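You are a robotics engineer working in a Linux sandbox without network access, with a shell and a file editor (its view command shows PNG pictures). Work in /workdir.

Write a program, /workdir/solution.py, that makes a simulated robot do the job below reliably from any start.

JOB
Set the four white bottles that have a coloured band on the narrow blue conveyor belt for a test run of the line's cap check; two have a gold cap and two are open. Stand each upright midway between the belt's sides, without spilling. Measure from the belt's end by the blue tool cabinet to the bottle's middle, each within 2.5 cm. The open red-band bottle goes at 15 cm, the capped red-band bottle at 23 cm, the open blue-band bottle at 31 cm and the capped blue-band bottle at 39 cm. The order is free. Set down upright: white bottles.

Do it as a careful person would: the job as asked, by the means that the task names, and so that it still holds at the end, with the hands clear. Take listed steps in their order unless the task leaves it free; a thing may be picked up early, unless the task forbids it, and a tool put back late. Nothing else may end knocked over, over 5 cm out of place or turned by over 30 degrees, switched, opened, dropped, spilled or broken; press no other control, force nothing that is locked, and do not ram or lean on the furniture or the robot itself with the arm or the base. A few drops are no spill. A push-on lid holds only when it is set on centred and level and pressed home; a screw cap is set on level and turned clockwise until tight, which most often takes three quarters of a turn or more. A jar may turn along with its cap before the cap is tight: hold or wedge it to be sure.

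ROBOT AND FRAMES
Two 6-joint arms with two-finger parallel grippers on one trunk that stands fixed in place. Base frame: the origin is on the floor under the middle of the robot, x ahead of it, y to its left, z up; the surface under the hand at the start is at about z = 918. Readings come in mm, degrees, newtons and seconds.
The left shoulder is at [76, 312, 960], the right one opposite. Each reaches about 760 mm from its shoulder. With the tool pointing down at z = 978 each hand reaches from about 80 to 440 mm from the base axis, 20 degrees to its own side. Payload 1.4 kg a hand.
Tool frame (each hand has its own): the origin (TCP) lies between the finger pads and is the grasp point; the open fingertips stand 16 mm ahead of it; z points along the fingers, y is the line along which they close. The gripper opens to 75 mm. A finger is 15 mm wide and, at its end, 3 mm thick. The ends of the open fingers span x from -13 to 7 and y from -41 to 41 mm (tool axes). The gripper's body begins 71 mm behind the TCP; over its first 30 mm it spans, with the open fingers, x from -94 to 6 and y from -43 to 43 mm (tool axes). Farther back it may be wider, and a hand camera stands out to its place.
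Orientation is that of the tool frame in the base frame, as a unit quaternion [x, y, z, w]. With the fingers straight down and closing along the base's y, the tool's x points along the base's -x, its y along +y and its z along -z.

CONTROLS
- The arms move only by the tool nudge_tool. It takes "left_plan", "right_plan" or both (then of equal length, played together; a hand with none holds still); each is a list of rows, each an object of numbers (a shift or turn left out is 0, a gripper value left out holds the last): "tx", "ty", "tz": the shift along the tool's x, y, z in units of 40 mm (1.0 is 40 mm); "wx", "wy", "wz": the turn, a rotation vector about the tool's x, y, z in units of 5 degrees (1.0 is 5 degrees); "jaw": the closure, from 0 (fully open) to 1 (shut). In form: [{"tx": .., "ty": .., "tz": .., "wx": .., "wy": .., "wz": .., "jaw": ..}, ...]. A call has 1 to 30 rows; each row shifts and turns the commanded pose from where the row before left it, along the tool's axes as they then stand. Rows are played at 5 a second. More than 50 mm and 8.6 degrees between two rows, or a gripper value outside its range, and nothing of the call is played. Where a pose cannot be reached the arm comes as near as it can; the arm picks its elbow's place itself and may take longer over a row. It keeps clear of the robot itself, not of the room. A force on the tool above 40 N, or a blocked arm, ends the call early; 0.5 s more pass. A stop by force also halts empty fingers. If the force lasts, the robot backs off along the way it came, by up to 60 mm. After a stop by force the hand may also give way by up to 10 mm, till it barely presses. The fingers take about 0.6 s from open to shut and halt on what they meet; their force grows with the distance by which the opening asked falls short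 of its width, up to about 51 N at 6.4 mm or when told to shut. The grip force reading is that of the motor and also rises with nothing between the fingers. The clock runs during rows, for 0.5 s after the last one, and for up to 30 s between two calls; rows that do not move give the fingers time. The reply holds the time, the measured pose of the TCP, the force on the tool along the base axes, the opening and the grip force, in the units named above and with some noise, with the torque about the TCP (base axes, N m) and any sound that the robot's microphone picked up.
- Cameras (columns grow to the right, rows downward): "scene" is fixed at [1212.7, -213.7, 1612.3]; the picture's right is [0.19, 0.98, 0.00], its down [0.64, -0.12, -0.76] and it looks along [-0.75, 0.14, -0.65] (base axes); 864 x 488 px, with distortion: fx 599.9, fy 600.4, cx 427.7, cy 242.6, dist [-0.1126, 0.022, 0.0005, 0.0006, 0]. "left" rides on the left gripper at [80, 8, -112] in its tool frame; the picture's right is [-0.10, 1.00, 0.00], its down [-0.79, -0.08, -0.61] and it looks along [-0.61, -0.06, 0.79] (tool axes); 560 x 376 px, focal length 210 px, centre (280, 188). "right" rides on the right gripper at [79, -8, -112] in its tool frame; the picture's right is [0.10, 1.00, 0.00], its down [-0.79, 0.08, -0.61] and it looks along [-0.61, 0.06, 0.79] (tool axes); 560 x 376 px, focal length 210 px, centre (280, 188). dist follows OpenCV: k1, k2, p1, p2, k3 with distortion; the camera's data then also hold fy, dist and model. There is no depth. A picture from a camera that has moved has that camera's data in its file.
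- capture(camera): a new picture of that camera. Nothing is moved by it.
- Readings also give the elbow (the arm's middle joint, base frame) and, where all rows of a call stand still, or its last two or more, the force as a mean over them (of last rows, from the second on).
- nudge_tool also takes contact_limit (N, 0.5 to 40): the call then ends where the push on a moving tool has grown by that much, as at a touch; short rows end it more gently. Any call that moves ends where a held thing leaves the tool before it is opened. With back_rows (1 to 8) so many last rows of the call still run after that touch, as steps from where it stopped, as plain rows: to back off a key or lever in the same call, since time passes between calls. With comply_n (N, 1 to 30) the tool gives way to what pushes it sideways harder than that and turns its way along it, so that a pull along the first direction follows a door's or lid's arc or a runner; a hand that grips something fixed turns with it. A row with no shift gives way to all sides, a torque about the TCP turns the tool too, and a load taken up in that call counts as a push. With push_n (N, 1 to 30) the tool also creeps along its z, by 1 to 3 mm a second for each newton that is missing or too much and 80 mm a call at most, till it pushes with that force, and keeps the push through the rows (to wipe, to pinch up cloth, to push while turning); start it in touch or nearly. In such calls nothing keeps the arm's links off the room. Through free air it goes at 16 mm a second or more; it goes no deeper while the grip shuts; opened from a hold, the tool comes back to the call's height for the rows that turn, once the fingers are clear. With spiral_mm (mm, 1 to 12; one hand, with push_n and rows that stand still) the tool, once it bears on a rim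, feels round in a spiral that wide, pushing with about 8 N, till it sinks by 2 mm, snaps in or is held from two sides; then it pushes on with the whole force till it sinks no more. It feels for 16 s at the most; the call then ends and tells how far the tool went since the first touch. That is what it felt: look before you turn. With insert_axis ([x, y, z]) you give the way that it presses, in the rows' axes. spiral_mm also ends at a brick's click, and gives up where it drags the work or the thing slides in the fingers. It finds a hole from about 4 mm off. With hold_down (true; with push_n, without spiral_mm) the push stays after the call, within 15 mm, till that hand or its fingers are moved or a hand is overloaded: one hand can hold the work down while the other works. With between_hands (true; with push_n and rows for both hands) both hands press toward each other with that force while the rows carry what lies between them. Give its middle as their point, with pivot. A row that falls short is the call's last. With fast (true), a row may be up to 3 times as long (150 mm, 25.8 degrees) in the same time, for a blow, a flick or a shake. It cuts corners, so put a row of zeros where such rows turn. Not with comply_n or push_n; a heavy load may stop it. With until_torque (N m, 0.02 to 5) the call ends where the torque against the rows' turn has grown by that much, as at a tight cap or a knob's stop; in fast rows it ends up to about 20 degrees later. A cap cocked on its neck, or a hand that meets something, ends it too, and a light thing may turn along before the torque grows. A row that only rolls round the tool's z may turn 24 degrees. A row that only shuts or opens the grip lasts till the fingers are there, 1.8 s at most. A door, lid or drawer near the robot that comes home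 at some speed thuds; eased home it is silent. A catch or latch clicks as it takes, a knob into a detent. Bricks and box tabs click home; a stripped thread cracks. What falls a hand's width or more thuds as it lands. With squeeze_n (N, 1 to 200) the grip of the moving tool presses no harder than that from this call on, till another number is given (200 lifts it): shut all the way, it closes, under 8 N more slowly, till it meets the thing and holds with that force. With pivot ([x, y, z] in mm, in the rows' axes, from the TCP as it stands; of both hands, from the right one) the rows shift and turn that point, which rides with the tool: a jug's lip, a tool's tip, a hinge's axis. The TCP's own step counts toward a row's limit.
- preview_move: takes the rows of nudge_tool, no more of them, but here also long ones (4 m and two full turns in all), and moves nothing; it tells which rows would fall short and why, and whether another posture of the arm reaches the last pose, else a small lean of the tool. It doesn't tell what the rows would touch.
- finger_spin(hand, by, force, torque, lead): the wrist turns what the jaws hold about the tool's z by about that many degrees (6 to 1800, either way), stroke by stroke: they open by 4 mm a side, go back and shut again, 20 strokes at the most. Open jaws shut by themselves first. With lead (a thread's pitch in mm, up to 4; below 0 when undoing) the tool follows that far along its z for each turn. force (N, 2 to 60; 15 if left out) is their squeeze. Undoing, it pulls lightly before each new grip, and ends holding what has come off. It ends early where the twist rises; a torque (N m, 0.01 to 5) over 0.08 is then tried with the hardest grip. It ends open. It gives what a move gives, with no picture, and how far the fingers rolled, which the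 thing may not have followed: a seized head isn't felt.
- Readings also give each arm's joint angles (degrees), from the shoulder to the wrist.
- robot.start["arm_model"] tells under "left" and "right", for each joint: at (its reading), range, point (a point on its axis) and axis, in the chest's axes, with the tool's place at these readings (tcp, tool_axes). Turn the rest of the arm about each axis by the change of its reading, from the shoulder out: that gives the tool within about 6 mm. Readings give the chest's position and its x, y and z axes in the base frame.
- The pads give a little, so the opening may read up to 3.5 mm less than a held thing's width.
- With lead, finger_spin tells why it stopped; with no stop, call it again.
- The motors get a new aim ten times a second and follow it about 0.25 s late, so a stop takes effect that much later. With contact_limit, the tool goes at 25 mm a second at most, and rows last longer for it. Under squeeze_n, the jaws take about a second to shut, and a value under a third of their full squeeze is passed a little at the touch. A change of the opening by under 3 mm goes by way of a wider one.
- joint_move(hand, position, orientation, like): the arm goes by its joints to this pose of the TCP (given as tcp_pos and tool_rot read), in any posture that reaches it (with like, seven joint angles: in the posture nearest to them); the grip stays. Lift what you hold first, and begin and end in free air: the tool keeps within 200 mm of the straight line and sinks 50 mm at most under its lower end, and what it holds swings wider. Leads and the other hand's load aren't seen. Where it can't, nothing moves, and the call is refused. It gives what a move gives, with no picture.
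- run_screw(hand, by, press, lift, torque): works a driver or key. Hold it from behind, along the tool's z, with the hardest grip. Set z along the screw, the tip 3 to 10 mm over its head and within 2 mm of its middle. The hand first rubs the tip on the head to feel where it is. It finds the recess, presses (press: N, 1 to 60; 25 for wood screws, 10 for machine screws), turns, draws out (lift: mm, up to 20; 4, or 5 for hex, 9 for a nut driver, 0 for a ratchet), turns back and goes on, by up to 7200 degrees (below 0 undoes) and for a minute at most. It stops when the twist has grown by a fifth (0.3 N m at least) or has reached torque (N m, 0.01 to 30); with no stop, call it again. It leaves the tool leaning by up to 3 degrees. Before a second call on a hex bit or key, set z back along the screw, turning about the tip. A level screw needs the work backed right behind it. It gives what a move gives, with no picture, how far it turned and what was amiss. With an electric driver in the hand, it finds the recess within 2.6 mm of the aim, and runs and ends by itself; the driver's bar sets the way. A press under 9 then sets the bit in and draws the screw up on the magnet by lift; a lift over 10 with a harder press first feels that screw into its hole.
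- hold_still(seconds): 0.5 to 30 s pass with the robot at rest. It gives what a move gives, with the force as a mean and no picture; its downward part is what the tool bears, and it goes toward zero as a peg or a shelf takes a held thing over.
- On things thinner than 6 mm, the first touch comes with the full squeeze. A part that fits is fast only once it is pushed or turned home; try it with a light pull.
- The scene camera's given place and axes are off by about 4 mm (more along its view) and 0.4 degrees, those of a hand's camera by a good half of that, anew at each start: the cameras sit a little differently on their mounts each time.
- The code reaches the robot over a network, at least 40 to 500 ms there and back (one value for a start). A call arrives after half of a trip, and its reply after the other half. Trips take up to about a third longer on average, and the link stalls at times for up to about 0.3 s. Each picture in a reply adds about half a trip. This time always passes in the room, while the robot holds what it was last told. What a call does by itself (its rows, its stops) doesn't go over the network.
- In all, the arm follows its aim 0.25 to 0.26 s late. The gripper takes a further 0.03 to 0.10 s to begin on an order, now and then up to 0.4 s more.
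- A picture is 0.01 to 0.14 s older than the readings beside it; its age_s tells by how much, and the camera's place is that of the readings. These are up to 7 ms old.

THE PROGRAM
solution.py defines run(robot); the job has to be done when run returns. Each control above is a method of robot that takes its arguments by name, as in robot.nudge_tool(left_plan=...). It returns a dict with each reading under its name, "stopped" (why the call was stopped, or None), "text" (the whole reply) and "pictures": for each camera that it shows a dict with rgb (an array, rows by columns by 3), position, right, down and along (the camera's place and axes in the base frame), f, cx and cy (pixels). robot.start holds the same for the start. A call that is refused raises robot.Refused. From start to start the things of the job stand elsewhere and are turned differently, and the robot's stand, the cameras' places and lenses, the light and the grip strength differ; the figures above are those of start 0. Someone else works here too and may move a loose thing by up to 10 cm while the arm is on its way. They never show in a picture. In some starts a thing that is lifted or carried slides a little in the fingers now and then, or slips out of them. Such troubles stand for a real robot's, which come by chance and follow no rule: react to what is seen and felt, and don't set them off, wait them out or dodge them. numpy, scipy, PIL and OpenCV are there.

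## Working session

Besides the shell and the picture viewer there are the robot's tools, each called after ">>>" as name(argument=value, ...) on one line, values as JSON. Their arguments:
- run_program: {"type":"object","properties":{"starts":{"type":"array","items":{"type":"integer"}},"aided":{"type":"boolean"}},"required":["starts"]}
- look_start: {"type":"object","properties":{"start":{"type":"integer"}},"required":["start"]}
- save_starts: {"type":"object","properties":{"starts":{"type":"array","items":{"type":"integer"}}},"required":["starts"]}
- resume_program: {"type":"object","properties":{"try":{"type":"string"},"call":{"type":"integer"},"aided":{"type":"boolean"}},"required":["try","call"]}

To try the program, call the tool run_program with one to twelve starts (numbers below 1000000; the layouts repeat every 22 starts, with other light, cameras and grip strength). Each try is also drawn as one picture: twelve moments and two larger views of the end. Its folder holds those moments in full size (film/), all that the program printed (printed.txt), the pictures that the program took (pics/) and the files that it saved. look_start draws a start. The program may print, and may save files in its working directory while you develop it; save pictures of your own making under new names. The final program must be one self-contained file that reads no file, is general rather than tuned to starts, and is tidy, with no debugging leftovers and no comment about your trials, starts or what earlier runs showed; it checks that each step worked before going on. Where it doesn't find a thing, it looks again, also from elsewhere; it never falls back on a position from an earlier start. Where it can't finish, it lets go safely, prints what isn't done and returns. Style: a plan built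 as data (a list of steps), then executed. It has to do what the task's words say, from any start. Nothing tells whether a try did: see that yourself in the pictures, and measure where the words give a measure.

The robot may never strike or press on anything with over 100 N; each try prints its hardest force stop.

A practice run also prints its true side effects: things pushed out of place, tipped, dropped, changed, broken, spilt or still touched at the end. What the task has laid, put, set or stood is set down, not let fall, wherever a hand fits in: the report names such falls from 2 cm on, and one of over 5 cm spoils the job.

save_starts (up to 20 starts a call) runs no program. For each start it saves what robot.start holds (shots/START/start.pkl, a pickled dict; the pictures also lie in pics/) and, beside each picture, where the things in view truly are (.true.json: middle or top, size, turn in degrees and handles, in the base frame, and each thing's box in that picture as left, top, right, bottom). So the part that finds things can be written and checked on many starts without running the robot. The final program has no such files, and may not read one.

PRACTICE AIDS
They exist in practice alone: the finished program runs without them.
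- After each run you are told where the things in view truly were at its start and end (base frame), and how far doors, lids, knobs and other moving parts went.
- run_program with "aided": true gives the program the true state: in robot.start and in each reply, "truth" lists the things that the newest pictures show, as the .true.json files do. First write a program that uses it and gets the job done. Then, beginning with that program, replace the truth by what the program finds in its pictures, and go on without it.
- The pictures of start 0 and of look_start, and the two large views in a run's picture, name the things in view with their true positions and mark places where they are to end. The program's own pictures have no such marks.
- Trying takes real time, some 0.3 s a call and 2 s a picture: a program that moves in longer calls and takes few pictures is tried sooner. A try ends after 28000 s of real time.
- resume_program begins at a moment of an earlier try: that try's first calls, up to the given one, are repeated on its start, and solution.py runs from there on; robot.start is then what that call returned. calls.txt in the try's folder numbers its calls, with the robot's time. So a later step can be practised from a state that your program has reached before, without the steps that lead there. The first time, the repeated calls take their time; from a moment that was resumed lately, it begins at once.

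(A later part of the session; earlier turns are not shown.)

```bash
cd /workdir; cat dev/src/c_plan.py dev/src/d_hand.py
```

```text
# ---------------------------------------------------------------- the arm and its surroundings

# A stance is the row [x, y, z, yaw, pitch]: the TCP, and the way the fingers point while they
# close along a level line. Pitch counts downwards.
Pose = namedtuple("Pose", "position rotation")

UPPER_ARM, FOREARM, FOREARM_BEND = 264.0, 252.2, 13.76
SHOULDER_OFFSET, WRIST_LENGTH = 20.0, 74.0
WRIST_IN_TOOL = np.array([-44.0, 0.0, -166.2])
LONGEST_STRETCH = 513.0         # from shoulder to wrist, a little short of a straight arm
FULL_GAP, RELEASE_GAP = 75.0, 60.0

# The conveyor station's fixed parts in the belt's frame: u from, u to, v from, v to, top.
FIXTURES = {"table": (-130, 2500, -600, 395, 914), "end stop": (-48, -28, -48, 48, 952),
            "end rail": (-110, -70, -110, 395, 935), "photo sensor": (66, 94, 32, 74, 970),
            "control panel": (12, 483, -270, -68, 976), "counter": (148, 268, -135, -78, 1017),
            "panel switches": (30, 460, -250, -100, 1015), "gate": (412, 502, 46, 70, 964),
            "gate handle": (440, 456, 50, 66, 1046), "lamp base": (528, 732, 138, 362, 940),
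            "lamp switch": (544, 580, 162, 198, 966), "lamp": (528, 732, 308, 362, 1134),
            "cap tester": (790, 1000, 70, 340, 1100)}


def tool_rotation(yaw, pitch):
    pitch = np.radians(pitch)[..., None]
    along = np.cos(pitch) * level_direction(yaw) - np.sin(pitch) * UP
    closing = level_direction(yaw + 90.0)
    return np.stack([np.cross(closing, along), closing, along], -1)


def pose_of(stance):
    return Pose(stance[..., :3], tool_rotation(stance[..., 3], stance[..., 4]))


def stance_of(pose):
    yaw = bearing(np.cross(pose.rotation[:, 1], UP))
    along = pose.rotation[:, 2]
    return np.r_[pose.position, yaw, np.degrees(np.arctan2(-along[2], along @ level_direction(yaw)))]


def backed_off(stance, back, up):
    moved = np.array(stance, float)
    moved[..., :3] += np.asarray(up)[..., None] * UP - back * level_direction(moved[..., 3])
    return moved


def hand_spheres(gap):
    """Fingers, gripper and camera as rows of x, y, z, radius in the tool frame."""
    fingers = [(x, side * (gap / 2 + thickness - 3), z, 4)
               for side in (-1, 1)
               for z, thickness, xs in ((13, 4, (3, -9)), (-8, 8, (3, -18)), (-28, 14, (3, -16, -35)),
                                        (-48, 20, (3, -24, -50)), (-68, 24, (3, -22, -46, -70)))
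               for x in xs]
    body = [(x, y, -88, 21) for x in (-14, -44, -74) for y in (-30, 0, 30)]
    camera = [(x, 0, -123, 13) for x in (5, 25, 45, 65)] + [(86, y, -120, 14) for y in (-8, 8)]
    return np.array(fingers + body + camera + [(-44, 0, -125, 34), (-44, 0, -160, 36), (-105, 0, -166, 38)], float)


def bottle_spheres(foot, axis):
    rim = unit(np.cross(axis, level_direction(np.arange(15.0, 360.0, 60.0))))
    return np.array([np.r_[foot + 5 * axis + 13 * out, 5] for out in rim]
                    + [np.r_[foot + height * axis, BODY_RADIUS] for height in (20, 40, 60, 80)])


class Arm:
    """Reach and link positions of one arm, for tool poses as its motors read them."""

    def __init__(self, start, side):
        self.base = np.array(start["arm_model"][side]["point"][0]) * [1, 1, 0] + start["chest position"]

    def azimuth(self, points):
        return bearing(points[..., :3] - self.base)

    def solve(self, pose):
        """The stretch from shoulder to wrist, the least room left in a joint, and the links' spheres."""
        along = pose.rotation[..., 2]
        centre = pose.position + pose.rotation @ WRIST_IN_TOOL
        out = unit((centre - self.base) * [1, 1, 0])
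        pointing = unit((along * out).sum(-1, keepdims=True) * out + along * UP)
        wrist, shoulder = centre - WRIST_LENGTH * pointing, self.base + SHOULDER_OFFSET * out
        stretch = np.linalg.norm(wrist - shoulder, axis=-1)
        span = np.clip(stretch, 20, UPPER_ARM + FOREARM)
        upper = (np.arctan2((wrist - shoulder)[..., 2], ((wrist - shoulder) * out).sum(-1))
                 + np.arccos(np.minimum((UPPER_ARM ** 2 + span ** 2 - FOREARM ** 2) / (2 * UPPER_ARM * span), 1)))
        elbow = shoulder + UPPER_ARM * (np.cos(upper)[..., None] * out + np.sin(upper)[..., None] * UP)

        def elevation(vectors):
            return np.degrees(np.arctan2(vectors[..., 2], (vectors * out).sum(-1)))

        def angle(a, b):
            return np.degrees(np.arccos(np.clip((a * b).sum(-1), -1, 1)))

        forearm = elevation(wrist - elbow) - FOREARM_BEND
        room = np.min([178 - np.degrees(upper), 175 - np.degrees(upper) + forearm,
                       88 - np.abs(forearm - elevation(pointing)), 88 - angle(along, pointing),
                       118 - angle(pose.rotation[..., 0], np.cross(np.cross(UP, out), pointing)),
                       90 - np.abs(bearing(out)), np.linalg.norm((centre - self.base)[..., :2], axis=-1) - 50], axis=0)
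        bracket = elbow + 55 * (np.cos(np.radians(forearm))[..., None] * UP - np.sin(np.radians(forearm))[..., None] * out)
        points = ([shoulder + share * (elbow - shoulder) for share in np.linspace(0.5, 1, 5)]
                  + [bracket + share * (wrist - bracket) for share in np.linspace(0.1, 1, 6)] + [(wrist + centre) / 2])
        radii = np.broadcast_to(np.array([32] * 4 + [42] + [32] * 5 + [40, 38])[:, None], stretch.shape + (12, 1))
        return stretch, room, np.concatenate([np.stack(points, -2), radii], -1)


def placed_spheres(spheres, pose):
    centres = pose.position[..., None, :] + spheres[:, :3] @ np.swapaxes(pose.rotation, -1, -2)
    return np.concatenate([centres, np.broadcast_to(spheres[:, 3:], centres.shape[:-1] + (1,))], -1)


class Space:
    """What the working arm has to keep clear of: the station and the rest of the robot."""

    def __init__(self, belt, arm, twist, other_arm_spheres):
        self.belt, self.arm, self.twist, self.other_arm_spheres = belt, arm, twist, other_arm_spheres
        self.fixtures = [((u0 + u1) / 2, (v0 + v1) / 2, (u1 - u0) / 2, (v1 - v0) / 2, 0, top)
                         for u0, u1, v0, v1, top in FIXTURES.values()]
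        self.fixtures += [self.column(np.zeros(3), 45, 2000), self.column(arm.base, 55, arm.base[2] + 35)]

    def column(self, position, radius, top):
        return (*self.belt.from_base(position)[:2], 0, 0, radius, top)

    def reach(self, stances):
        position, rotation = pose_of(stances)
        return self.arm.solve(Pose(position, rotation @ self.twist.T))

    def reachable(self, stances, allowed_stretch=0.0, allowed_room=np.inf):
        stretch, room, _ = self.reach(stances)
        return (stretch < max(LONGEST_STRETCH, allowed_stretch)) & (room > min(2, allowed_room))

    def clearances(self, stances, carried, bottle_feet, sag=0.0):
        """For each stance, the distance to all that is fixed, and then to each of these bottles."""
        spheres = np.concatenate([placed_spheres(carried, pose_of(stances)), self.reach(stances)[2]], -2)
        u, v, z = np.moveaxis(self.belt.from_base(spheres[..., :3]).astype(np.float32), -1, 0)
        radii = spheres[..., 3].astype(np.float32)

        def distance(shape):
            middle_u, middle_v, half_u, half_v, rounding, top = map(np.float32, shape)
            beside = np.hypot(np.maximum(np.abs(u - middle_u) - half_u, 0),
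                              np.maximum(np.abs(v - middle_v) - half_v, 0)) - rounding
            return (np.hypot(np.maximum(beside, 0), np.maximum(z - top - np.float32(sag), 0)) - radii).min(-1)

        fixed = [distance(shape) for shape in self.fixtures]
        for *centre, radius in self.other_arm_spheres:
            if np.linalg.norm(stances[..., :3] - centre, axis=-1).min(initial=np.inf) < 300:
                fixed.append((np.linalg.norm(spheres[..., :3] - centre, axis=-1) - radii - radius).min(-1))
        bottles = [distance(self.column(foot, BODY_RADIUS, foot[2] + BOTTLE_HEIGHT)) for foot in bottle_feet]
        return np.stack([np.min(fixed, axis=0)] + bottles, -1)


# ---------------------------------------------------------------- planning

Move = namedtuple("Move", "kind grip pick place spot")  # spot: where it goes, in the belt's frame
Grip = namedtuple("Grip", "height depth cost")          # depth: how far the TCP passes the bottle's axis

# The camera hangs under the hand, so the flat hand of a long reach has to take a bottle high up.
GRIPS = (Grip(50.0, 3.0, 0.0), Grip(59.0, 2.0, 12.0), Grip(85.0, 0.0, 60.0), Grip(85.0, -5.0, 75.0))
PITCHES = np.arange(10.0, 56.0, 2.5)
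PICK_YAWS, PLACE_YAWS = np.arange(-70.0, 71.0, 10.0), np.arange(-30.0, 31.0, 6.0)
STAND_OFF, LIFT, HOVER = 45.0, 35.0, 15.0
LEAST_CLEARANCE, AMPLE_CLEARANCE, SAG = 9.0, 32.0, 10.0
# The goals count from where the belt's flat top ends, but the belt reaches 2 cm farther round its
# roller. The first aim suits both measures; the others, given with their cost, save reach.
AIMS = ((-6.0, 0.0), (0.0, 15.0), (7.0, 50.0))


def crowding_cost(clearance):
    return np.where(clearance < LEAST_CLEARANCE, np.inf, np.maximum(AMPLE_CLEARANCE - clearance, 0) ** 2 / 3)


def holding_stance(feet, grip, yaw, pitch):
    """The stance that holds a bottle standing at `feet` with this grip."""
    position = feet + grip.height * UP + grip.depth * level_direction(yaw)
    return np.concatenate([position, np.stack(np.broadcast_arrays(yaw, pitch), -1)], -1)


def stand_off(stance):
    """Behind a standing bottle, as high above it as still lets the camera see its label."""
    pitch = np.radians(stance[..., 4])
    camera_height = stance[..., 2] - TABLE_Z + 112 * np.sin(pitch) - 80 * np.cos(pitch)
    in_view = (STAND_OFF + 110) * np.tan(pitch) + LABEL[0] - camera_height
    return backed_off(stance, STAND_OFF, np.clip(in_view, 20, 45))


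def hand_options(space, feet, extra_costs, yaws, gap, lift, bottle_feet):
    """Ways to hold a bottle that stands at one of `feet`, indexed by grip, pitch and choice.

    Gives their stances, their costs, and their clearances on the way in and out.
    """
    pitch, index, yaw = grid(PITCHES, np.arange(len(feet)), yaws).reshape(len(PITCHES), -1, 3).transpose(2, 0, 1)
    feet, extra_costs = np.asarray(feet)[index.astype(int)], np.asarray(extra_costs)[index.astype(int)]
    stances = np.array([holding_stance(feet, grip, space.arm.azimuth(feet) + yaw, pitch) for grip in GRIPS])
    way = np.array([stances + share * (stand_off(stances) - stances) for share in (0, 0.33, 0.67, 1)])
    usable = space.reachable(way).all(0) & space.reachable(backed_off(stances, 0, lift))
    clearances = np.zeros(stances.shape[:-1] + (1 + len(bottle_feet),))
    clearances[usable] = space.clearances(way[:, usable], hand_spheres(gap), bottle_feet).min(0)
    strain = np.maximum(space.reach(stances)[0] - 492, 0) ** 2 / 10
    return stances, np.where(usable, extra_costs + strain + (yaw / 12) ** 2, np.inf), clearances


def best_move(kind, picks, places, present, belt):
    """The cheapest way to take a bottle and set it down among the obstacles numbered `present`."""
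    costs = [cost + crowding_cost(clearances[..., present].min(-1)) for _, cost, clearances in (picks, places)]
    total = costs[0].min(-1) + costs[1].min(-1) + np.add.outer([g.cost for g in GRIPS], np.abs(PITCHES - 42) / 2)
    chosen = np.unravel_index(total.argmin(), total.shape)
    pick, place = (options[0][chosen][cost[chosen].argmin()] for options, cost in zip((picks, places), costs))
    grip = GRIPS[chosen[0]]
    return total[chosen], Move(kind, grip, pick, place, belt.from_base(backed_off(place, grip.depth, -grip.height)[:3]))


def possible_ways(arm, start, goal, rises):
    """Ways from one stance to another as five corners each: up, across with a swerve, down."""
    span = goal - start
    sideways = unit(np.cross(UP, span[:3]))
    ways = []
    for rise, swerve, share, pull, (early, late) in itertools.product(
            rises, (0, -35, 35, -75, 75, -125, 125), (0.25, 0.6), (0, 1),
            ((0, 1), (0, 0.3), (0.7, 1))):
        corners = np.array([start, start, start + share * span, goal, goal])
        corners[1:4, 2] = np.maximum(corners[1:4, 2], min(start[2], goal[2]) + rise)
        corners[2, :3] += swerve * sideways
        corners[1:4, 3:] = start[3:] + np.outer([early, early + share * (late - early), late], span[3:])
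        for end, corner in ((start, corners[1]), (goal, corners[3])):   # the arm reaches less far higher up
            corner[:3] -= pull * (corner[2] - end[2]) * level_direction(arm.azimuth(end))
        ways.append(corners)
    return np.unique(ways, axis=0)


def plan_path(space, start, goal, carried, bottle_feet, height_cost=0.0, rises=(0, 20, 45, 75, 105, 140)):
    """The cost and the corners of the best clear way from one stance to another, or infinity and None."""
    ways = possible_ways(space.arm, start, goal, rises)
    legs = np.diff(ways, axis=1)
    lengths = np.linalg.norm(legs * [1, 1, 1, 2, 2], axis=-1)
    effort = lengths.sum(1) + height_cost * (ways[..., 2].max(1) - min(start[2], goal[2]))
    least = np.minimum(space.clearances(np.array([start, goal]), carried, bottle_feet, SAG).min(0) - 1,
                       LEAST_CLEARANCE)
    stretch, room, _ = space.reach(start)
    best_cost, best = np.inf, None
    for batch in np.array_split(np.argsort(effort), len(ways) // 30 + 1):
        if effort[batch[0]] >= best_cost:
            break
        stances = ways[batch, :-1, None] + np.linspace(1 / 14, 1, 14)[:, None] * legs[batch, :, None]
        clearances = space.clearances(stances, carried, bottle_feet, SAG)
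        usable = (clearances >= least).all(-1) & space.reachable(stances, stretch + 1, room - 1)
        crowding = (np.maximum(AMPLE_CLEARANCE - clearances, 0) ** 2).sum(-1).mean(-1) * lengths[batch] / 100
        costs = np.where(usable.all((1, 2)), effort[batch] + crowding.sum(1), np.inf)
        if costs.min() < best_cost:
            best_cost, best = costs.min(), ways[batch[costs.argmin()]]
    return best_cost, best


def low_carry_cost(space, move, foot, bottle_feet):
    """What the detours and narrows cost if the bottle is carried just above the table."""
    position, rotation = pose_of(move.pick)
    carried = np.vstack([hand_spheres(2 * BODY_RADIUS), bottle_spheres((foot - position) @ rotation, UP @ rotation)])
    start, goal = backed_off(move.pick, 0, LIFT), backed_off(move.place, 0, HOVER)
    cost, _ = plan_path(space, start, goal, carried, bottle_feet, rises=(LIFT - HOVER,))
    return min(cost - np.linalg.norm((goal - start)[:3]), 1000) / 4


def plan_moves(space, feet, waiting):
    """The order and the grips for the waiting bottles: as many as can be moved, with the most room."""
    goals = {kind: [space.belt.to_base([GOALS[kind] + aim, 0, BELT_Z]) for aim, _ in AIMS] for kind in waiting}
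    obstacles = list(feet.values()) + [goals[kind][0] for kind in waiting]
    options = {kind: (hand_options(space, [feet[kind]], [0], PICK_YAWS, FULL_GAP, LIFT, obstacles),
                      hand_options(space, goals[kind], [cost for _, cost in AIMS], PLACE_YAWS, RELEASE_GAP,
                                   HOVER, obstacles)) for kind in waiting}

    @functools.cache
    def best_plan(moved):
        """The number of bottles left over, the cost and the moves, once these bottles are on the belt."""
        plans = [(len(waiting) - len(moved), 0.0, [])]
        for kind in (kind for kind in waiting if kind not in moved):
            present = [len(feet) + waiting.index(other) if other in moved else index
                       for index, other in enumerate(feet) if other != kind]
            cost, move = best_move(kind, *options[kind], [0] + [1 + index for index in present], space.belt)
            if np.isfinite(cost):
                cost += low_carry_cost(space, move, feet[kind], [obstacles[index] for index in present])
                left_over, later_cost, later_moves = best_plan(moved | {kind})
                plans.append((left_over, cost + later_cost, [move] + later_moves))
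        return min(plans, key=lambda plan: plan[:2])

    return best_plan(frozenset())[2]


# ---------------------------------------------------------------- moving the hand

class Setback(Exception):
    """A step didn't work out, so the robot has to look again and plan anew."""


BRISK, CAREFUL, SLOW = 26.0, 14.0, 6.0                  # the most that one row shifts the hand
ROW_KEYS = ("tx", "ty", "tz", "wx", "wy", "wz")
REST = [{"tx": 0.0}]


class Hand:
    """One arm. Its pose is the motors' reading, corrected by what its camera shows of the room."""

    def __init__(self, robot, side):
        self.robot, self.side, self.reply = robot, side, robot.start
        self.arm = Arm(robot.start, side)
        self.twist, self.twist_spread, self.height_error = np.eye(3), 3.0, 0.0
        self.command = self.reading

    @property
    def reading(self):
        return Pose(np.array(self.reply[f"{self.side}_tcp_pos"], float),
                    Rotation.from_quat(self.reply[f"{self.side}_tool_rot"]).as_matrix())

    @property
    def pose(self):
        return Pose(self.reading.position - self.height_error * UP, self.reading.rotation @ self.twist)

    @property
    def stance(self):
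        return stance_of(self.pose)

    @property
    def gap(self):
        return self.reply[f"{self.side}_finger_gap"]

    def spheres(self):
        """The hand and the arm as they stand now."""
        return np.vstack([placed_spheres(hand_spheres(self.gap), self.pose), self.arm.solve(self.reading)[2]])

    def play(self, rows, **options):
        self.reply = self.robot.nudge_tool(**{f"{self.side}_plan": rows}, **options)
        if self.reply["stopped"]:
            self.command = self.reading
            raise Setback(f"the move was stopped ({self.reply['stopped']})")

    def drive(self, command, pace):
        """Take the commanded pose to a new one, starting and ending gently."""
        shift = command.position - self.command.position
        rotation = turn_of(self.command.rotation.T @ command.rotation)
        count = np.clip(np.ceil(1.5 * max(np.linalg.norm(shift), 5 * np.linalg.norm(rotation)) / pace), 2, 28)
        shares = (1 - np.cos(np.linspace(0, np.pi, int(count) + 1))) / 2
        rows = []
        for done, share in zip(shares, np.diff(shares)):
            local_shift = shift @ self.command.rotation @ turn(done * rotation)
            rows.append(dict(zip(ROW_KEYS, (share * np.r_[local_shift / 40, rotation / 5]).tolist())))
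        self.command = command
        self.play(rows + REST * 2)

    def move(self, stance, pace):
        """Go straight to a stance, allowing for the way the soft arm now trails its command."""
        goal, now = pose_of(stance), self.pose
        position = self.command.position + goal.position - now.position
        rotation = goal.rotation @ now.rotation.T @ self.command.rotation
        beyond_reach = max(self.arm.solve(Pose(position, rotation))[0] - LONGEST_STRETCH - 2, 0)
        self.drive(Pose(position - beyond_reach * level_direction(self.arm.azimuth(position)), rotation), pace)
        if np.linalg.norm(self.reading.position - self.command.position) > 55:
            raise Setback("the arm doesn't follow its command")

    def shift(self, offset, pace):
        self.drive(Pose(self.command.position + offset, self.command.rotation), pace)

    def settle(self, stance, tolerance):
        """Correct the command until the readings show the hand in this stance."""
        for _ in range(5):
            error = self.stance - stance
            if np.hypot(*error[:2]) < tolerance and abs(error[2]) < 2 * tolerance and np.abs(error[3:]).max() < 1.5:
                return
            self.move(stance, SLOW)

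    def open_to(self, gap):
        self.play([{"jaw": 1 - gap / FULL_GAP}] + REST * 3)

    def shut(self):
        self.play([{"jaw": 1.0}] + REST * 3, squeeze_n=30)

    def view(self, belt_yaw):
        """A new picture of the hand's camera; the room's straight edges tell how the hand truly points."""
        view = View(self.robot.capture(camera=self.side)["pictures"][self.side])
        position, rotation = self.reading
        view.rotate(rotation @ self.twist @ rotation.T, position)
        view.position -= self.height_error * UP
        own_points = placed_spheres(hand_spheres(self.gap + 8), self.pose)[:, :3]
        correction = room_rotation(view, belt_yaw, own_points, self.twist_spread)
        view.rotate(correction, self.pose.position)
        self.twist, self.twist_spread = rotation.T @ correction @ rotation @ self.twist, 1.0
        return view

    def correct_height(self, view, error):
        """Things of known height appear too high by `error` in this view."""
        self.height_error += error
        view.position -= error * UP
```

```bash
cd /workdir; cat dev/src/e_job.py dev/src/z_debug.py
```

```text
# ---------------------------------------------------------------- the job

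Held = namedtuple("Held", "kind foot axis")             # the bottle in the hand, in the tool frame

# A lookout faces the point (u, v), with the TCP this far from the arm's base, this high and this steep.
TABLE_LOOKOUTS = ((260, 220, 190, 1140, 55), (80, 220, 220, 1140, 55), (450, 200, 240, 1160, 55),
                  (150, 80, 360, 1130, 55), (400, 80, 360, 1130, 55))
BELT_LOOKOUTS = ((110, 0, 410, 1120, 50), (250, 0, 390, 1120, 50), (30, 0, 370, 1140, 50), (180, 0, 450, 1100, 50))
ABOVE_BOTTLES = TABLE_Z + BOTTLE_HEIGHT + 45            # a height of the TCP
LONGEST_LEG = 130.0
ALONG_TOLERANCE, ACROSS_TOLERANCE = 18.0, 8.0
EMPTY_GAP = 15.0


def require(condition, problem):
    if not condition:
        raise Setback(problem)


def distance(a, b):
    return np.hypot(*(a[:2] - b[:2]))


def identify(sightings, kinds, known_feet):
    """Tell the sightings apart by their tops, and by where each bottle was seen last."""
    def stayed(sighting, kind):
        return kind in known_feet and distance(known_feet[kind], sighting.foot) < 20

    def evidence(sighting, kind):
        return 1.6 * stayed(sighting, kind) - abs(sighting.gold - kind.capped)

    found = {}
    for colour in LEAST_TINT:
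        pair = [kind for kind in kinds if kind.colour == colour]
        seen = [s for s in sightings if s.colour == colour
                and s.quality > (0.5 if any(stayed(s, kind) for kind in pair) else 0.65)][:len(pair)]
        options = sorted(((sum(map(evidence, seen, order)), order)
                          for order in itertools.permutations(pair, len(seen))), reverse=True)
        if len(options) == 1 or options[0][0] > options[1][0] + 0.5:
            found.update(zip(options[0][1], seen))
    return found


class Job:
    """What is known of the station, and the steps that plans are made of."""

    def __init__(self, robot):
        self.robot = robot
        self.hands = [Hand(robot, side) for side in ("left", "right")]
        self.hand = self.belt = self.held = None
        self.feet, self.done = {}, set()
        self.scene_shift = np.zeros(3)                  # from the scene camera's places to the hand's

    # -------- seeing

    def on_surface(self, points):
        """These points, dropped onto the belt or the table."""
        on_belt = np.abs(self.belt.from_base(points)[..., 1:2]) < BELT_HALF_WIDTH
        return points * [1, 1, 0] + np.where(on_belt, BELT_Z, TABLE_Z) * UP

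    def holds(self, kind):
        return bool(self.held) and self.held.kind == kind

    def held_foot(self):
        return self.hand.pose.position + self.hand.pose.rotation @ self.held.foot

    def standing_bottles(self, view, height_spread):
        """The sightings, by kind, of the bottles that stand on the table or the belt."""
        places = self.on_surface(self.belt.to_base(grid(np.arange(-80, 660, 3), np.arange(-30, 420, 3), [0])))
        sightings = find_bottles(view, places, height_spread=height_spread)
        if self.held:
            to_held = self.held_foot() + BAND[0] * UP - view.position
            sightings = [s for s in sightings if s.colour != self.held.kind.colour
                         or np.linalg.norm(np.cross(to_held, unit(s.foot + BAND[0] * UP - view.position))) > 35]
        return identify(sightings, [kind for kind in GOALS if not self.holds(kind)], self.feet)

    def look(self):
        """Look with the hand's camera. Gives the view and the sightings of standing bottles."""
        view = self.hand.view(self.belt.yaw)
        seen = self.standing_bottles(view, 5.0)
        errors = np.array([(s.foot - self.on_surface(s.foot))[2] for s in seen.values()])
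        weights = np.array([1 / s.height_doubt ** 2 for s in seen.values()])
        self.hand.correct_height(view, errors @ weights / (weights.sum() + 1))
        self.feet.update({kind: self.on_surface(sighting.foot) for kind, sighting in seen.items()})
        return view, seen

    def scene_feet(self):
        view = View(self.robot.capture(camera="scene")["pictures"]["scene"])
        view.position += self.scene_shift
        return {kind: self.on_surface(s.foot) for kind, s in self.standing_bottles(view, 0.1).items()}

    def look_around(self):
        """Look with both cameras; the scene camera only tells of bottles that have clearly moved."""
        for kind, foot in self.scene_feet().items():
            if kind not in self.feet or distance(foot, self.feet[kind]) > 20:
                self.feet[kind] = foot
        return self.look()

    def close_look(self, kind):
        """The sighting of the bottle that should stand in front of the hand."""
        expected = self.feet[kind]
        sighting = self.look()[1].get(kind) or self.look()[1].get(kind)
        require(sighting and distance(sighting.foot, expected) < 20, f"the {name_of(kind)} isn't where it was")
        return sighting

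    def check_grip(self, view):
        """Measure how the bottle sits in the fingers now."""
        kind, foot, axis = self.held
        require(self.hand.gap > EMPTY_GAP, f"the {name_of(kind)} has left the fingers")
        changes = grid(np.arange(-24, 25, 6), np.arange(-42, 10, 3), np.arange(-9, 10, 3))  # tilt, slide, depth
        rotations = self.hand.pose.rotation @ turn(changes[:, :1] * [0, 1, 0])
        feet = foot + changes[:, 1:2] * axis + changes[:, 2:] * np.cross([0, -1, 0], axis)
        sightings = find_bottles(view, self.hand.pose.position + np.einsum("nij,nj->ni", rotations, feet),
                                 rotations @ axis, height_spread=5.0, tilt_spread=6.0)
        sighting = next((s for s in sightings if s.colour == kind.colour), None)
        require(sighting, f"the {name_of(kind)} isn't seen in the fingers")
        position, rotation = self.hand.pose
        self.held = Held(kind, (sighting.foot - position) @ rotation, sighting.axis @ rotation)

    # -------- getting about

    def space(self):
        idle = next(hand for hand in self.hands if hand is not self.hand)
        return Space(self.belt, self.hand.arm, self.hand.twist, idle.spheres())

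    def obstacles(self):
        return [foot for kind, foot in self.feet.items() if not self.holds(kind)]

    def is_free(self, stance, gap, apart_from=None):
        """Whether the hand reaches this stance and has room there."""
        space, others = self.space(), [foot for kind, foot in self.feet.items() if kind != apart_from]
        return space.reachable(stance, LONGEST_STRETCH + 3) and space.clearances(stance, hand_spheres(gap), others).min() > 3

    def route(self, goal):
        """Stances on a clear way to the goal, close enough together to keep the arm's sag small."""
        carried = hand_spheres(self.hand.gap)
        if self.held:
            carried = np.vstack([carried, bottle_spheres(self.held.foot, self.held.axis)])
        _, corners = plan_path(self.space(), self.hand.stance, goal, carried, self.obstacles(), 6 if self.held else 0)
        require(corners is not None, "there is no clear way")
        stances = []
        for start, end in zip(corners, corners[1:]):
            count = int(np.ceil((np.linalg.norm((end - start) * [1, 1, 1, 2, 2]) - 3) / LONGEST_LEG))
            stances += list(np.linspace(start, end, count + 1)[1:])
        return stances

    def travel(self, goal, pace=BRISK):
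        for stance in self.route(goal):
            self.hand.move(stance, pace)

    def go_to_lookout(self, u, v, radius, height, pitch):
        yaw = self.hand.arm.azimuth(self.belt.to_base([u, v, 0]))
        self.travel(np.r_[(self.hand.arm.base + radius * level_direction(yaw))[:2], height, yaw, pitch])

    # -------- handling the held bottle

    def stance_for(self, foot, yaw):
        """The stance in which the held bottle is upright with its foot at this point."""
        pitch = np.degrees(np.arctan2(-self.held.axis[2], -self.held.axis[0]))
        return np.r_[foot - tool_rotation(yaw, pitch) @ self.held.foot, yaw, pitch]

    def carry_to(self, foot, yaw):
        """Bring the held bottle low over a place, making a new way whenever something has shifted."""
        kind = self.held.kind
        for _ in range(6):
            require(self.is_free(self.stance_for(foot, yaw), RELEASE_GAP, kind),
                    f"the {name_of(kind)} can't be set down there as it is held")
            if self.held_foot()[2] < TABLE_Z + HOVER:
                self.hand.move(backed_off(self.hand.stance, 0, TABLE_Z + LIFT - self.held_foot()[2]), SLOW)
            grip, obstacles = self.held.foot, np.array(self.obstacles())
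            for stance in self.route(self.stance_for(foot + HOVER * UP, yaw)):
                self.hand.move(stance, CAREFUL if stance[2] > self.hand.stance[2] - 10 else SLOW)
                self.check_grip(self.look()[0])
                if np.linalg.norm(self.held.foot - grip) > 4 or np.abs(self.obstacles() - obstacles).max() > 15:
                    break
            else:
                return
        raise Setback(f"the {name_of(kind)} doesn't arrive")

    def lower_onto(self, foot, yaw):
        """Lower the held bottle till the hand stops sinking, and take the pressure off again."""
        self.hand.settle(self.stance_for(foot + HOVER * UP, yaw), 2.0)
        self.hand.move(self.stance_for(foot + 4 * UP, yaw), SLOW)
        pressed = 0.0                                   # how far the command has sunk without the hand
        for _ in range(12):
            before = self.held_foot()
            aside = (foot - before) * [1, 1, 0] if pressed < 3 else np.zeros(3)
            self.hand.shift(0.5 * aside - 4 * UP, SLOW)
            sunk = before[2] - self.held_foot()[2]
            pressed = max(pressed + 4 - sunk, 0)
            if sunk < 1 and pressed > (9 if self.held_foot()[2] < foot[2] + 6 else 20):
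                self.hand.shift((pressed - 3) * UP, SLOW)
                return
        raise Setback(f"the {name_of(self.held.kind)} doesn't come to rest")

    def let_go(self):
        """Open the fingers and draw them back from the standing bottle."""
        self.feet[self.held.kind] = self.on_surface(self.held_foot())
        self.held = None
        self.hand.open_to(RELEASE_GAP)
        self.hand.move(stand_off(self.hand.stance), CAREFUL)

    # -------- steps: getting the picture

    def find_belt(self):
        """Find the belt roughly, and take the arm that is nearer to the bottles' places."""
        for camera in ("scene", "left", "right"):
            if self.belt:
                return
            view = View(self.robot.capture(camera=camera)["pictures"][camera])
            line = find_belt_line(view)
            fit = line and fit_belt(view, line.shifted(find_belt_end(view, line)[0]), np.arange(0, 900, 8), yaw_spread=1)
            if fit:
                self.belt = fit.belt.shifted(find_belt_end(view, fit.belt)[0])
                middle = self.belt.to_base([np.mean(list(GOALS.values())), 0, 0])
                self.hand = min(self.hands, key=lambda hand: distance(hand.arm.base, middle))
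                self.feet = self.scene_feet()
        require(self.belt, "the belt isn't found")

    def free_hand(self):
        """Stand whatever is still held on a safe spot, and raise the empty hand above the bottles."""
        if self.held and self.hand.gap > EMPTY_GAP:
            yaw, here = self.hand.stance[3], self.on_surface(self.held_foot())
            if not 80 < self.belt.from_base(here)[1] < 370 and self.held.kind in self.feet:
                here = self.feet.pop(self.held.kind)
                yaw = self.hand.arm.azimuth(here)
                self.carry_to(here, yaw)
            self.lower_onto(here, yaw)
        if self.held:
            self.let_go()
        if self.hand.stance[2] < ABOVE_BOTTLES + 20:
            self.hand.move(backed_off(self.hand.stance, 0, ABOVE_BOTTLES + 25 - self.hand.stance[2]), CAREFUL)
        self.hand.open_to(FULL_GAP)

    def find_bottles(self):
        """Find all four bottles, from as many lookouts as that takes."""
        found = {}
        for lookout in TABLE_LOOKOUTS:
            self.go_to_lookout(*lookout)
            found.update({kind: self.feet[kind] for kind in self.look()[1]})
            from_scene = self.scene_feet()
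            shifts = [(found[kind] - foot) * [1, 1, 0] for kind, foot in from_scene.items() if kind in found]
            shift = np.median(shifts, axis=0) if len(shifts) > 1 else np.zeros(3)
            self.scene_shift += shift
            found = {kind: foot + shift for kind, foot in from_scene.items()} | found
            if len(found) == len(GOALS):
                break
        self.feet = found
        self.done &= set(found)
        require(found, "no bottle is found")

    def measure_belt(self):
        """Measure the belt from above, and with it the bottles on it, till two views agree on its end."""
        ends, spots, end = [], {}, None
        for lookout in BELT_LOOKOUTS:
            self.go_to_lookout(*lookout)
            view, seen = self.look()
            fit = fit_belt(view, self.belt, np.arange(0, 480, 5))
            if fit:
                self.belt = fit.belt
                for kind in seen:
                    spots.setdefault(kind, []).append(self.belt.from_base(self.feet[kind]))
                along, shown = find_belt_end(view, self.belt)
                ends += [along] if shown else []
                agreeing = [other for other in ends if abs(other - along) < 8]
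                end = np.mean(agreeing) if len(agreeing) > 1 else end
            if end is not None and all(kind in spots for kind, foot in self.feet.items() if foot[2] == BELT_Z):
                break
        require(end is not None, "the belt's end can't be made out")
        self.belt = self.belt.shifted(end)
        errors = {kind: np.abs(np.mean(spots[kind], axis=0)[:2] - [end + GOALS[kind], 0]) for kind in spots}
        self.done = {kind for kind, error in errors.items() if (error < [ALONG_TOLERANCE, ACROSS_TOLERANCE]).all()}

    # -------- steps: moving one bottle

    def check_move(self, move):
        foot = backed_off(move.pick, move.grip.depth, 0)
        require(move.kind in self.feet and distance(self.feet[move.kind], foot) < 20,
                f"the {name_of(move.kind)} isn't where it was")
        require(self.is_free(self.pick_stance(move), FULL_GAP, move.kind)
                and self.is_free(move.place, RELEASE_GAP, move.kind), "something has come in the way")

    def pick_stance(self, move):
        return holding_stance(self.feet[move.kind], move.grip, *move.pick[3:])

    def approach(self, move):
        """Come over the bottle, see that all is as planned, and go down behind it."""
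        self.check_move(move)
        for back, pitch in ((70, np.clip(move.pick[4] + 10, 38, 55)), (STAND_OFF, move.pick[4])):
            above = np.r_[backed_off(move.pick, back, 0)[:2], ABOVE_BOTTLES, move.pick[3], pitch]
            if self.is_free(above, FULL_GAP):
                self.travel(above)
                break
        self.look_around()
        self.check_move(move)
        self.travel(stand_off(self.pick_stance(move)), CAREFUL)

    def grasp(self, move):
        """Bring the fingers round the bottle by sight and shut them."""
        if abs(self.close_look(move.kind).gold - move.kind.capped) > 0.7:
            self.feet = {kind._replace(capped=kind.capped != (kind.colour == move.kind.colour)): foot
                         for kind, foot in self.feet.items()}
            raise Setback(f"the two {move.kind.colour}-band bottles were mistaken for each other")
        self.check_move(move)
        self.hand.settle(stand_off(self.pick_stance(move)), 4.0)
        self.hand.move(backed_off(self.pick_stance(move), 3, 3), CAREFUL)
        for _ in range(3):
            self.close_look(move.kind)
            if distance(self.hand.stance, self.pick_stance(move)) < 2.5 and abs(self.hand.stance[2] - self.pick_stance(move)[2]) < 4:
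                break
            self.hand.settle(self.pick_stance(move), 1.5)
        position, rotation = self.hand.pose
        self.held = Held(move.kind, (self.feet[move.kind] - position) @ rotation, UP @ rotation)
        self.done.discard(move.kind)
        self.hand.shut()
        radius = BODY_RADIUS if move.grip.height < SHOULDER_HEIGHT else CAP_RADIUS if move.kind.capped else NECK_RADIUS
        require(abs(self.hand.gap + 1 - 2 * radius) < 5, f"the fingers haven't shut well on the {name_of(move.kind)}")

    def lift(self, move):
        self.hand.move(backed_off(self.hand.stance, 0, LIFT), SLOW)
        self.check_grip(self.look_around()[0])

    def carry(self, move):
        self.carry_to(self.belt.to_base(move.spot), move.place[3])

    def set_down(self, move):
        """Stand the bottle on the belt, again if the picture then shows it off the middle."""
        for allowed in (3.0, 3.0, 4.0, ACROSS_TOLERANCE):
            self.lower_onto(self.belt.to_base(move.spot), move.place[3])
            view = self.hand.view(self.belt.yaw)
            self.check_grip(view)
            self.hand.correct_height(view, self.held_foot()[2] - BELT_Z)
            fit = fit_belt(view, self.belt, move.spot[0] + np.arange(-140, 141, 4))
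            self.belt = fit.belt if fit else self.belt
            along, across, _ = self.belt.from_base(self.held_foot()) - move.spot
            if abs(across) < allowed and abs(along) < 2 * allowed:
                return
            self.hand.move(self.stance_for(self.held_foot() + HOVER * UP, move.place[3]), SLOW)
        raise Setback(f"the {name_of(move.kind)} doesn't get to the belt's middle")

    def release(self, move):
        self.let_go()
        self.close_look(move.kind)


Step = namedtuple("Step", "action arguments", defaults=[()])

SURVEY = [Step(Job.find_belt), Step(Job.free_hand), Step(Job.find_bottles), Step(Job.measure_belt)]
MOST_PLANS = 10


def make_plan(job):
    """The steps that take the bottles which aren't yet in place to the belt."""
    moves = plan_moves(job.space(), job.feet, [kind for kind in job.feet if kind not in job.done])
    require(moves, "no bottle that is left can be taken")
    plan = []
    for move in moves:
        plan += [Step(Job.find_bottles)] if plan else []
        plan += [Step(action, (move,))
                 for action in (Job.approach, Job.grasp, Job.lift, Job.carry, Job.set_down, Job.release)]
        plan += [Step(Job.free_hand)]
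    return plan


def execute(job, plan):
    for step in plan:
        step.action(job, *step.arguments)


def run(robot):
    job = Job(robot)
    for plans_left in range(MOST_PLANS, -1, -1):
        try:
            execute(job, SURVEY)
            if len(job.done) == len(GOALS) or not plans_left:
                break
            execute(job, make_plan(job))
        except (Setback, robot.Refused) as problem:
            print(f"Looking again, as {problem}.")
    for kind, along in GOALS.items():
        print(f"{'Done' if kind in job.done else 'NOT DONE'}: the {name_of(kind)} at {along / 10:.0f} cm.")


# ======== development only
import functools, time, pickle
np.set_printoptions(precision=1, suppress=True, linewidth=220)
_LOG = []
def _k(kind): return kind.colour[0] + 'oc'[int(kind.capped)]
def _wrap(cls, name, show):
    f = getattr(cls, name)
    @functools.wraps(f)
    def g(self, *a, **k):
        r = f(self, *a, **k)
        t = show(self, r, *a)
        if t: _P(name, t)
        return r
    setattr(cls, name, g)
_F = open('trace.txt', 'w')
def _P(*a):
    print(*a, file=_F); _F.flush()
_S = {'n': 0}
def _truth(job):
    T = _S.get('truth') or []
    return [(t['name'][0], np.array(t['centre']), t.get('tilt')) for t in T if t['name'] in ('reject bottle', 'sample bottle')]
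def _terr(job, foot):
    T = _truth(job)
    if not T: return ''
    n, c, tilt = min(T, key=lambda t: np.linalg.norm(t[1] - foot - 46.3 * UP))
    return f" e{(foot + 46.3 * UP - c) @ job.belt.axes.T}" + (f" tilt{tilt}" if tilt else '')
class _Robot:
    def __init__(s, r): s.r = r; s.start = r.start; s.Refused = r.Refused
    def __getattr__(s, n):
        def f(**k):
            rep = getattr(s.r, n)(**k); _S['n'] += 1
            if n == 'capture': _S['truth'] = rep.get('truth')
            _LOG.append((_S['n'], n, k, {a: b for a, b in rep.items() if a not in ('pictures', 'text')}))
            if rep.get('stopped'): _P('  STOPPED', _S['n'], rep['stopped'])
            extra = [l for l in rep['text'].split('\n') if not l.startswith(('left', 'right', 't:', 'chest'))]
            if n != 'capture' and extra: _P('  TEXT', _S['n'], [e[:150] for e in extra if not e.startswith('truth')])
            return rep
        return f
def _drive(h, r, c, pace):
    j = _S['job']
    return f"#{_S['n']} t{h.reply['t']} at {j.belt.from_base(h.stance[:3])} {h.stance[3:]} lag {(h.reading.position - h.command.position) @ j.belt.axes.T} {turn_of(h.command.rotation.T @ h.reading.rotation)} gap {h.gap}" + (f" foot {j.belt.from_base(j.held_foot())}" if j.held else '')
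_wrap(Hand, 'drive', _drive)
_wrap(Hand, 'shut', lambda h, r: f"gap {h.gap}")
_wrap(Hand, 'view', lambda h, r, y: f"#{_S['n']} twist {turn_of(h.twist)} herr {h.height_error:.1f}")
_wrap(Job, 'standing_bottles', lambda j, r, v, s: f"#{_S['n']} " + ' | '.join(f"{_k(k)} {j.belt.from_base(g.foot)} q{g.quality:.1f} g{g.gold:.1f} d{g.height_doubt:.1f}{_terr(j, g.foot)}" for k, g in r.items()))
_wrap(Job, 'check_grip', lambda j, r, v: f"foot_t {j.held.foot} h {-j.held.foot @ j.held.axis:.1f} pitch {j.stance_for(np.zeros(3), np.array(0.))[4]:.1f} axis {np.degrees((j.hand.pose.rotation @ j.held.axis)[:2])} at {j.belt.from_base(j.held_foot())}{_terr(j, j.held_foot())}")
_fb, _fe = fit_belt, find_belt_end
def fit_belt(view, belt, *a, **k):
    r = _fb(view, belt, *a, **k); _P('  fit_belt', r and (round(belt.from_base(r.belt.end)[1], 1), r.both_sides, r.belt.end[:2], round(r.belt.yaw, 2))); return r
def find_belt_end(view, belt):
    r = _fe(view, belt); _P('  end', round(r[0], 1), r[1], belt.shifted(r[0]).end[:2]); return r
def execute(job, plan):
    _S['job'] = job
    for step in plan:
        m = step.arguments and step.arguments[0]
        _P('==', step.action.__name__, *([_k(m.kind), m.grip[:2], m.pick, m.place, m.spot] if m and step.action.__name__ == 'approach' else []))
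        try: step.action(job, *step.arguments)
        except Setback as e: _P('!! SETBACK', e); raise
_run = run
def run(robot):
    t0 = time.process_time()
    try: _run(_Robot(robot))
    finally:
        pickle.dump(_LOG, open('log.pkl', 'wb')); print('calls', _S['n'], 'cpu', round(time.process_time() - t0))
```

```bash
cd /workdir; head -c 3500 runs/007_start3/trace.txt; echo; echo ......; ls runs/007_start2; grep -n -E "end |fit_belt|==|!!" runs/007_start2/trace.txt | cut -c1-200 | head -120
```

```text
== find_belt
  end -5.7 True [684.   -0.3]
  fit_belt (np.float64(4.7), np.True_, array([679.3,  -0.3]), np.float64(-90.07))
  end 0.4 True [679.3  -0.7]
standing_bottles #2 ro [169.3 239.  918. ] q0.7 g0.0 d0.1 e[-0.3 -0.1  0.3] | bo [402.5 108.9 918. ] q0.7 g0.0 d0.1 e[0.  0.1 0.3]
== free_hand
drive #3 t2.2 at [ 534.4  507.8 1036.7] [-0.7 89.9] lag [ -0.2   0.4 -47.3] [0.9 0.1 0.1] gap 75.1
== find_bottles
drive #5 t6.3 at [ 518.2  515.9 1057.6] [ 4.1 65.9] lag [  1.7  -0.  -46.4] [ 1.1  0.5 -0.4] gap 75.1
drive #6 t8.4 at [ 448.4  488.2 1076. ] [ 4.5 62.1] lag [  0.7  -0.5 -48.2] [ 1.1  0.3 -0.5] gap 75.1
drive #7 t10.4 at [ 380.2  461.8 1098.1] [ 5.1 58.8] lag [ -1.5   0.2 -48.8] [ 0.6 -0.  -0.5] gap 75.1
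drive #8 t12.8 at [ 279.8  430.2 1135.5] [ 5.7 55.6] lag [ -2.8   0.6 -53.3] [ 0.6  0.6 -0.6] gap 75.1
view #9 twist [1.5 2.2 0.7] herr 0.0
standing_bottles #9 rc [200.5 307.5 926.7] q0.9 g1.0 d1.5 e[-3.2  1.4  9. ] | bc [266.  277.1 926. ] q0.9 g1.0 d1.6 e[-2.6  0.1  8.3] | bo [403.  101.4 923.6] q0.8 g0.0 d2.2 e[ 0.5 -7.4  5.9]
standing_bottles #10 bo [402.4 108.8 918. ] q0.8 g0.0 d0.1 e[-0.1 -0.   0.3] | bc [268.4 277.  918. ] q0.8 g1.0 d0.1 e[-0.3 -0.   0.3]
drive #11 t16.3 at [ 230.3  428.7 1134.9] [18.6 56.8] lag [ -0.8   1.5 -55. ] [ 1.1  1.2 -0.4] gap 75.1
drive #12 t18.0 at [ 195.3  425.4 1140.3] [28.3 55.1] lag [  0.7   0.7 -54.6] [1.2 1.3 0.2] gap 75.1
view #13 twist [1.8 2.5 0.8] herr 4.0
standing_bottles #13 rc [199.8 310.  923.8] q0.8 g1.0 d1.4 e[-4.   4.   6.1] | bo [400.5 110.6 923.4] q1.0 g0.0 d1.2 e[-1.9  1.8  5.7] | bc [265.2 280.4 923.4] q0.8 g1.0 d1.2 e[-3.4  3.4  5.7]
standing_bottles #14 rc [202.6 302.7 918. ] q0.8 g1.0 d0.1 e[-1.2 -3.4  0.3] | ro [168.4 235.4 918. ] q0.7 g0.0 d0.1 e[-1.2 -3.7  0.3] | bo [401.5 105.2 918. ] q0.8 g0.0 d0.1 e[-1.  -3.6  0.3] | bc [267.5 273.4 918. ] q0.8 g1.0 d0.1 e[-1.1 -3.6  0.3]
== measure_belt
drive #15 t21.6 at [ 184.2  309.3 1127. ] [22.5 51.8] lag [ -1.    3.7 -54.3] [ 0.7  1.  -0.8] gap 75.1
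drive #16 t23.6 at [ 177.4  227.4 1121.8] [17.4 49.6] lag [ -3.3   4.1 -52.5] [ 0.6  0.6 -1.2] gap 75.1
view #17 twist [1.3 2.6 0.6] herr 7.6
standing_bottles #17 
  fit_belt (np.float64(0.5), np.True_, array([678.8,  -0.7]), np.float64(-90.07))
  end -6.9 True [678.8   6.2]
drive #18 t25.6 at [ 199.2  222.7 1118.7] [14.7 50. ] lag [ -4.3  -0.8 -55.1] [ 0.5  0.9 -1.2] gap 75.1
!! SETBACK the arm doesn't follow its command
== find_belt
== free_hand
== find_bottles
drive #20 t28.9 at [ 223.2  282.2 1128.6] [12.  50.7] lag [ -4.9  -3.3 -51.6] [ 0.3  0.  -1.1] gap 75.1
drive #21 t30.9 at [ 249.3  346.9 1132.5] [ 9.  52.8] lag [ -4.   -3.  -50.6] [ 0.6 -0.2 -1.1] gap 75.1
drive #22 t33.1 at [ 282.6  430.4 1141.2] [ 5.  54.7] lag [ -2.5  -2.  -49.4] [ 1.1 -0.5 -0.5] gap 75.1
view #23 twist [1.4 2.3 0.7] herr 7.6
standing_bottles #23 rc [202.5 308.1 920.1] q0.9 g1.0 d1.5 e[-1.3  2.5  2.4] | bo [403.5 107.  919.1] q0.9 g0.0 d2.0 e[ 1.  -1.4  1.4] | bc [267.8 278.5 919.9] q0.9 g1.0 d1.5 e[-0.9  2.   2.2]
standing_bottles #24 bo [399.2 111.7 918. ] q0.8 g0.0 d0.1 e[-3.2  3.4  0.3] | bc [265.3 279.9 918. ] q0.8 g1.0 d0.1 e[-3.4  3.4  0.3]
drive #25 t36.5 at [ 229.6  431.1 1136.2] [19.4 55.8] lag [ -2.1   1.5 -53.3] [ 0.9  0.6 -0.6] gap 75.1
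drive #26 t38.1 at [ 194.8  425.  1139.2] [28.4 55.2] lag [ -1.1   0.7 -54. ] [ 1.1  0.8 -0.1] gap 75.1
view #27 twist [1.8 2.5 0.6] herr 8.6
standing_bottles #27 rc [201.  309.7 920.1] q0.8 g1.0 d1.4 e[-2.7  4.1  2.4] | bo [401.6 109.9 919.1] q1.0 g0.0 d1
......
calls.txt
film
film.png
log.pkl
pics
printed.txt
solution.py
trace.txt
1:== find_belt
2:  end -42.8 True [671.6  48.7]
3:  fit_belt (np.float64(-2.7), np.True_, array([674.3,  48.7]), np.float64(-89.75))
4:  end -0.8 True [674.3  49.5]
6:== free_hand
8:== find_bottles
15:== measure_belt
21:  fit_belt (np.float64(-8.7), np.True_, array([683. ,  49.5]), np.float64(-89.75))
22:  end -7.5 True [683.  57.]
27:  fit_belt (np.float64(1.5), np.True_, array([681.4,  49.5]), np.float64(-89.75))
28:  end -8.7 True [681.4  58.2]
29:== approach rc (50.0, 3.0) [ 400.6 -114.2  968.   -41.    37.5] [ 685.3 -165.8  970.    12.1   37.5] [224.  -0. 920.]
37:== grasp
47:== lift
53:== carry
74:== set_down
85:  fit_belt (np.float64(5.4), np.True_, array([676. ,  57.5]), np.float64(-89.75))
96:  fit_belt (np.float64(2.3), np.True_, array([673.7,  57.5]), np.float64(-89.75))
110:  fit_belt (np.float64(-3.1), np.True_, array([676.9,  57.5]), np.float64(-89.75))
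111:== release
115:== free_hand
117:== find_bottles
125:== approach bc (59.0, 2.0) [ 438.4 -167.   977.    19.4   32.5] [ 684.8 -327.5  979.   -32.4   32.5] [384.  -0. 920.]
133:== grasp
146:== lift
152:== carry
173:== set_down
182:  fit_belt (np.float64(1.4), np.True_, array([675.5,  57.5]), np.float64(-89.75))
197:  fit_belt (np.float64(0.1), np.True_, array([675.4,  57.5]), np.float64(-89.75))
198:== release
202:== free_hand
204:== find_bottles
212:== approach ro (59.0, 2.0) [532.2  14.7 977.   33.7  27.5] [684.  -86.8 979.  -11.1  27.5] [144.  -0. 920.]
221:== grasp
232:== lift
238:== carry
259:== set_down
268:  fit_belt (np.float64(-0.1), np.True_, array([675.6,  57.5]), np.float64(-89.76))
269:== release
273:== free_hand
275:== find_bottles
284:== approach bo (50.0, 3.0) [ 511.9 -345.1  968.    -5.7   35. ] [ 685.7 -246.5  970.    -1.1   35. ] [304.  -0. 920.]
293:== grasp
303:== lift
309:== carry
326:== set_down
339:  fit_belt (np.float64(-0.7), np.True_, array([676.2,  57.5]), np.float64(-89.76))
340:== release
344:== free_hand
346:== find_belt
347:== free_hand
348:== find_bottles
356:== measure_belt
362:  fit_belt (np.float64(-5.1), np.True_, array([681.3,  57.6]), np.float64(-89.76))
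363:  end 1.6 True [681.3  56. ]
368:  fit_belt (np.float64(0.4), np.True_, array([680.9,  57.6]), np.float64(-89.76))
369:  end 0.5 True [680.9  57.1]
```

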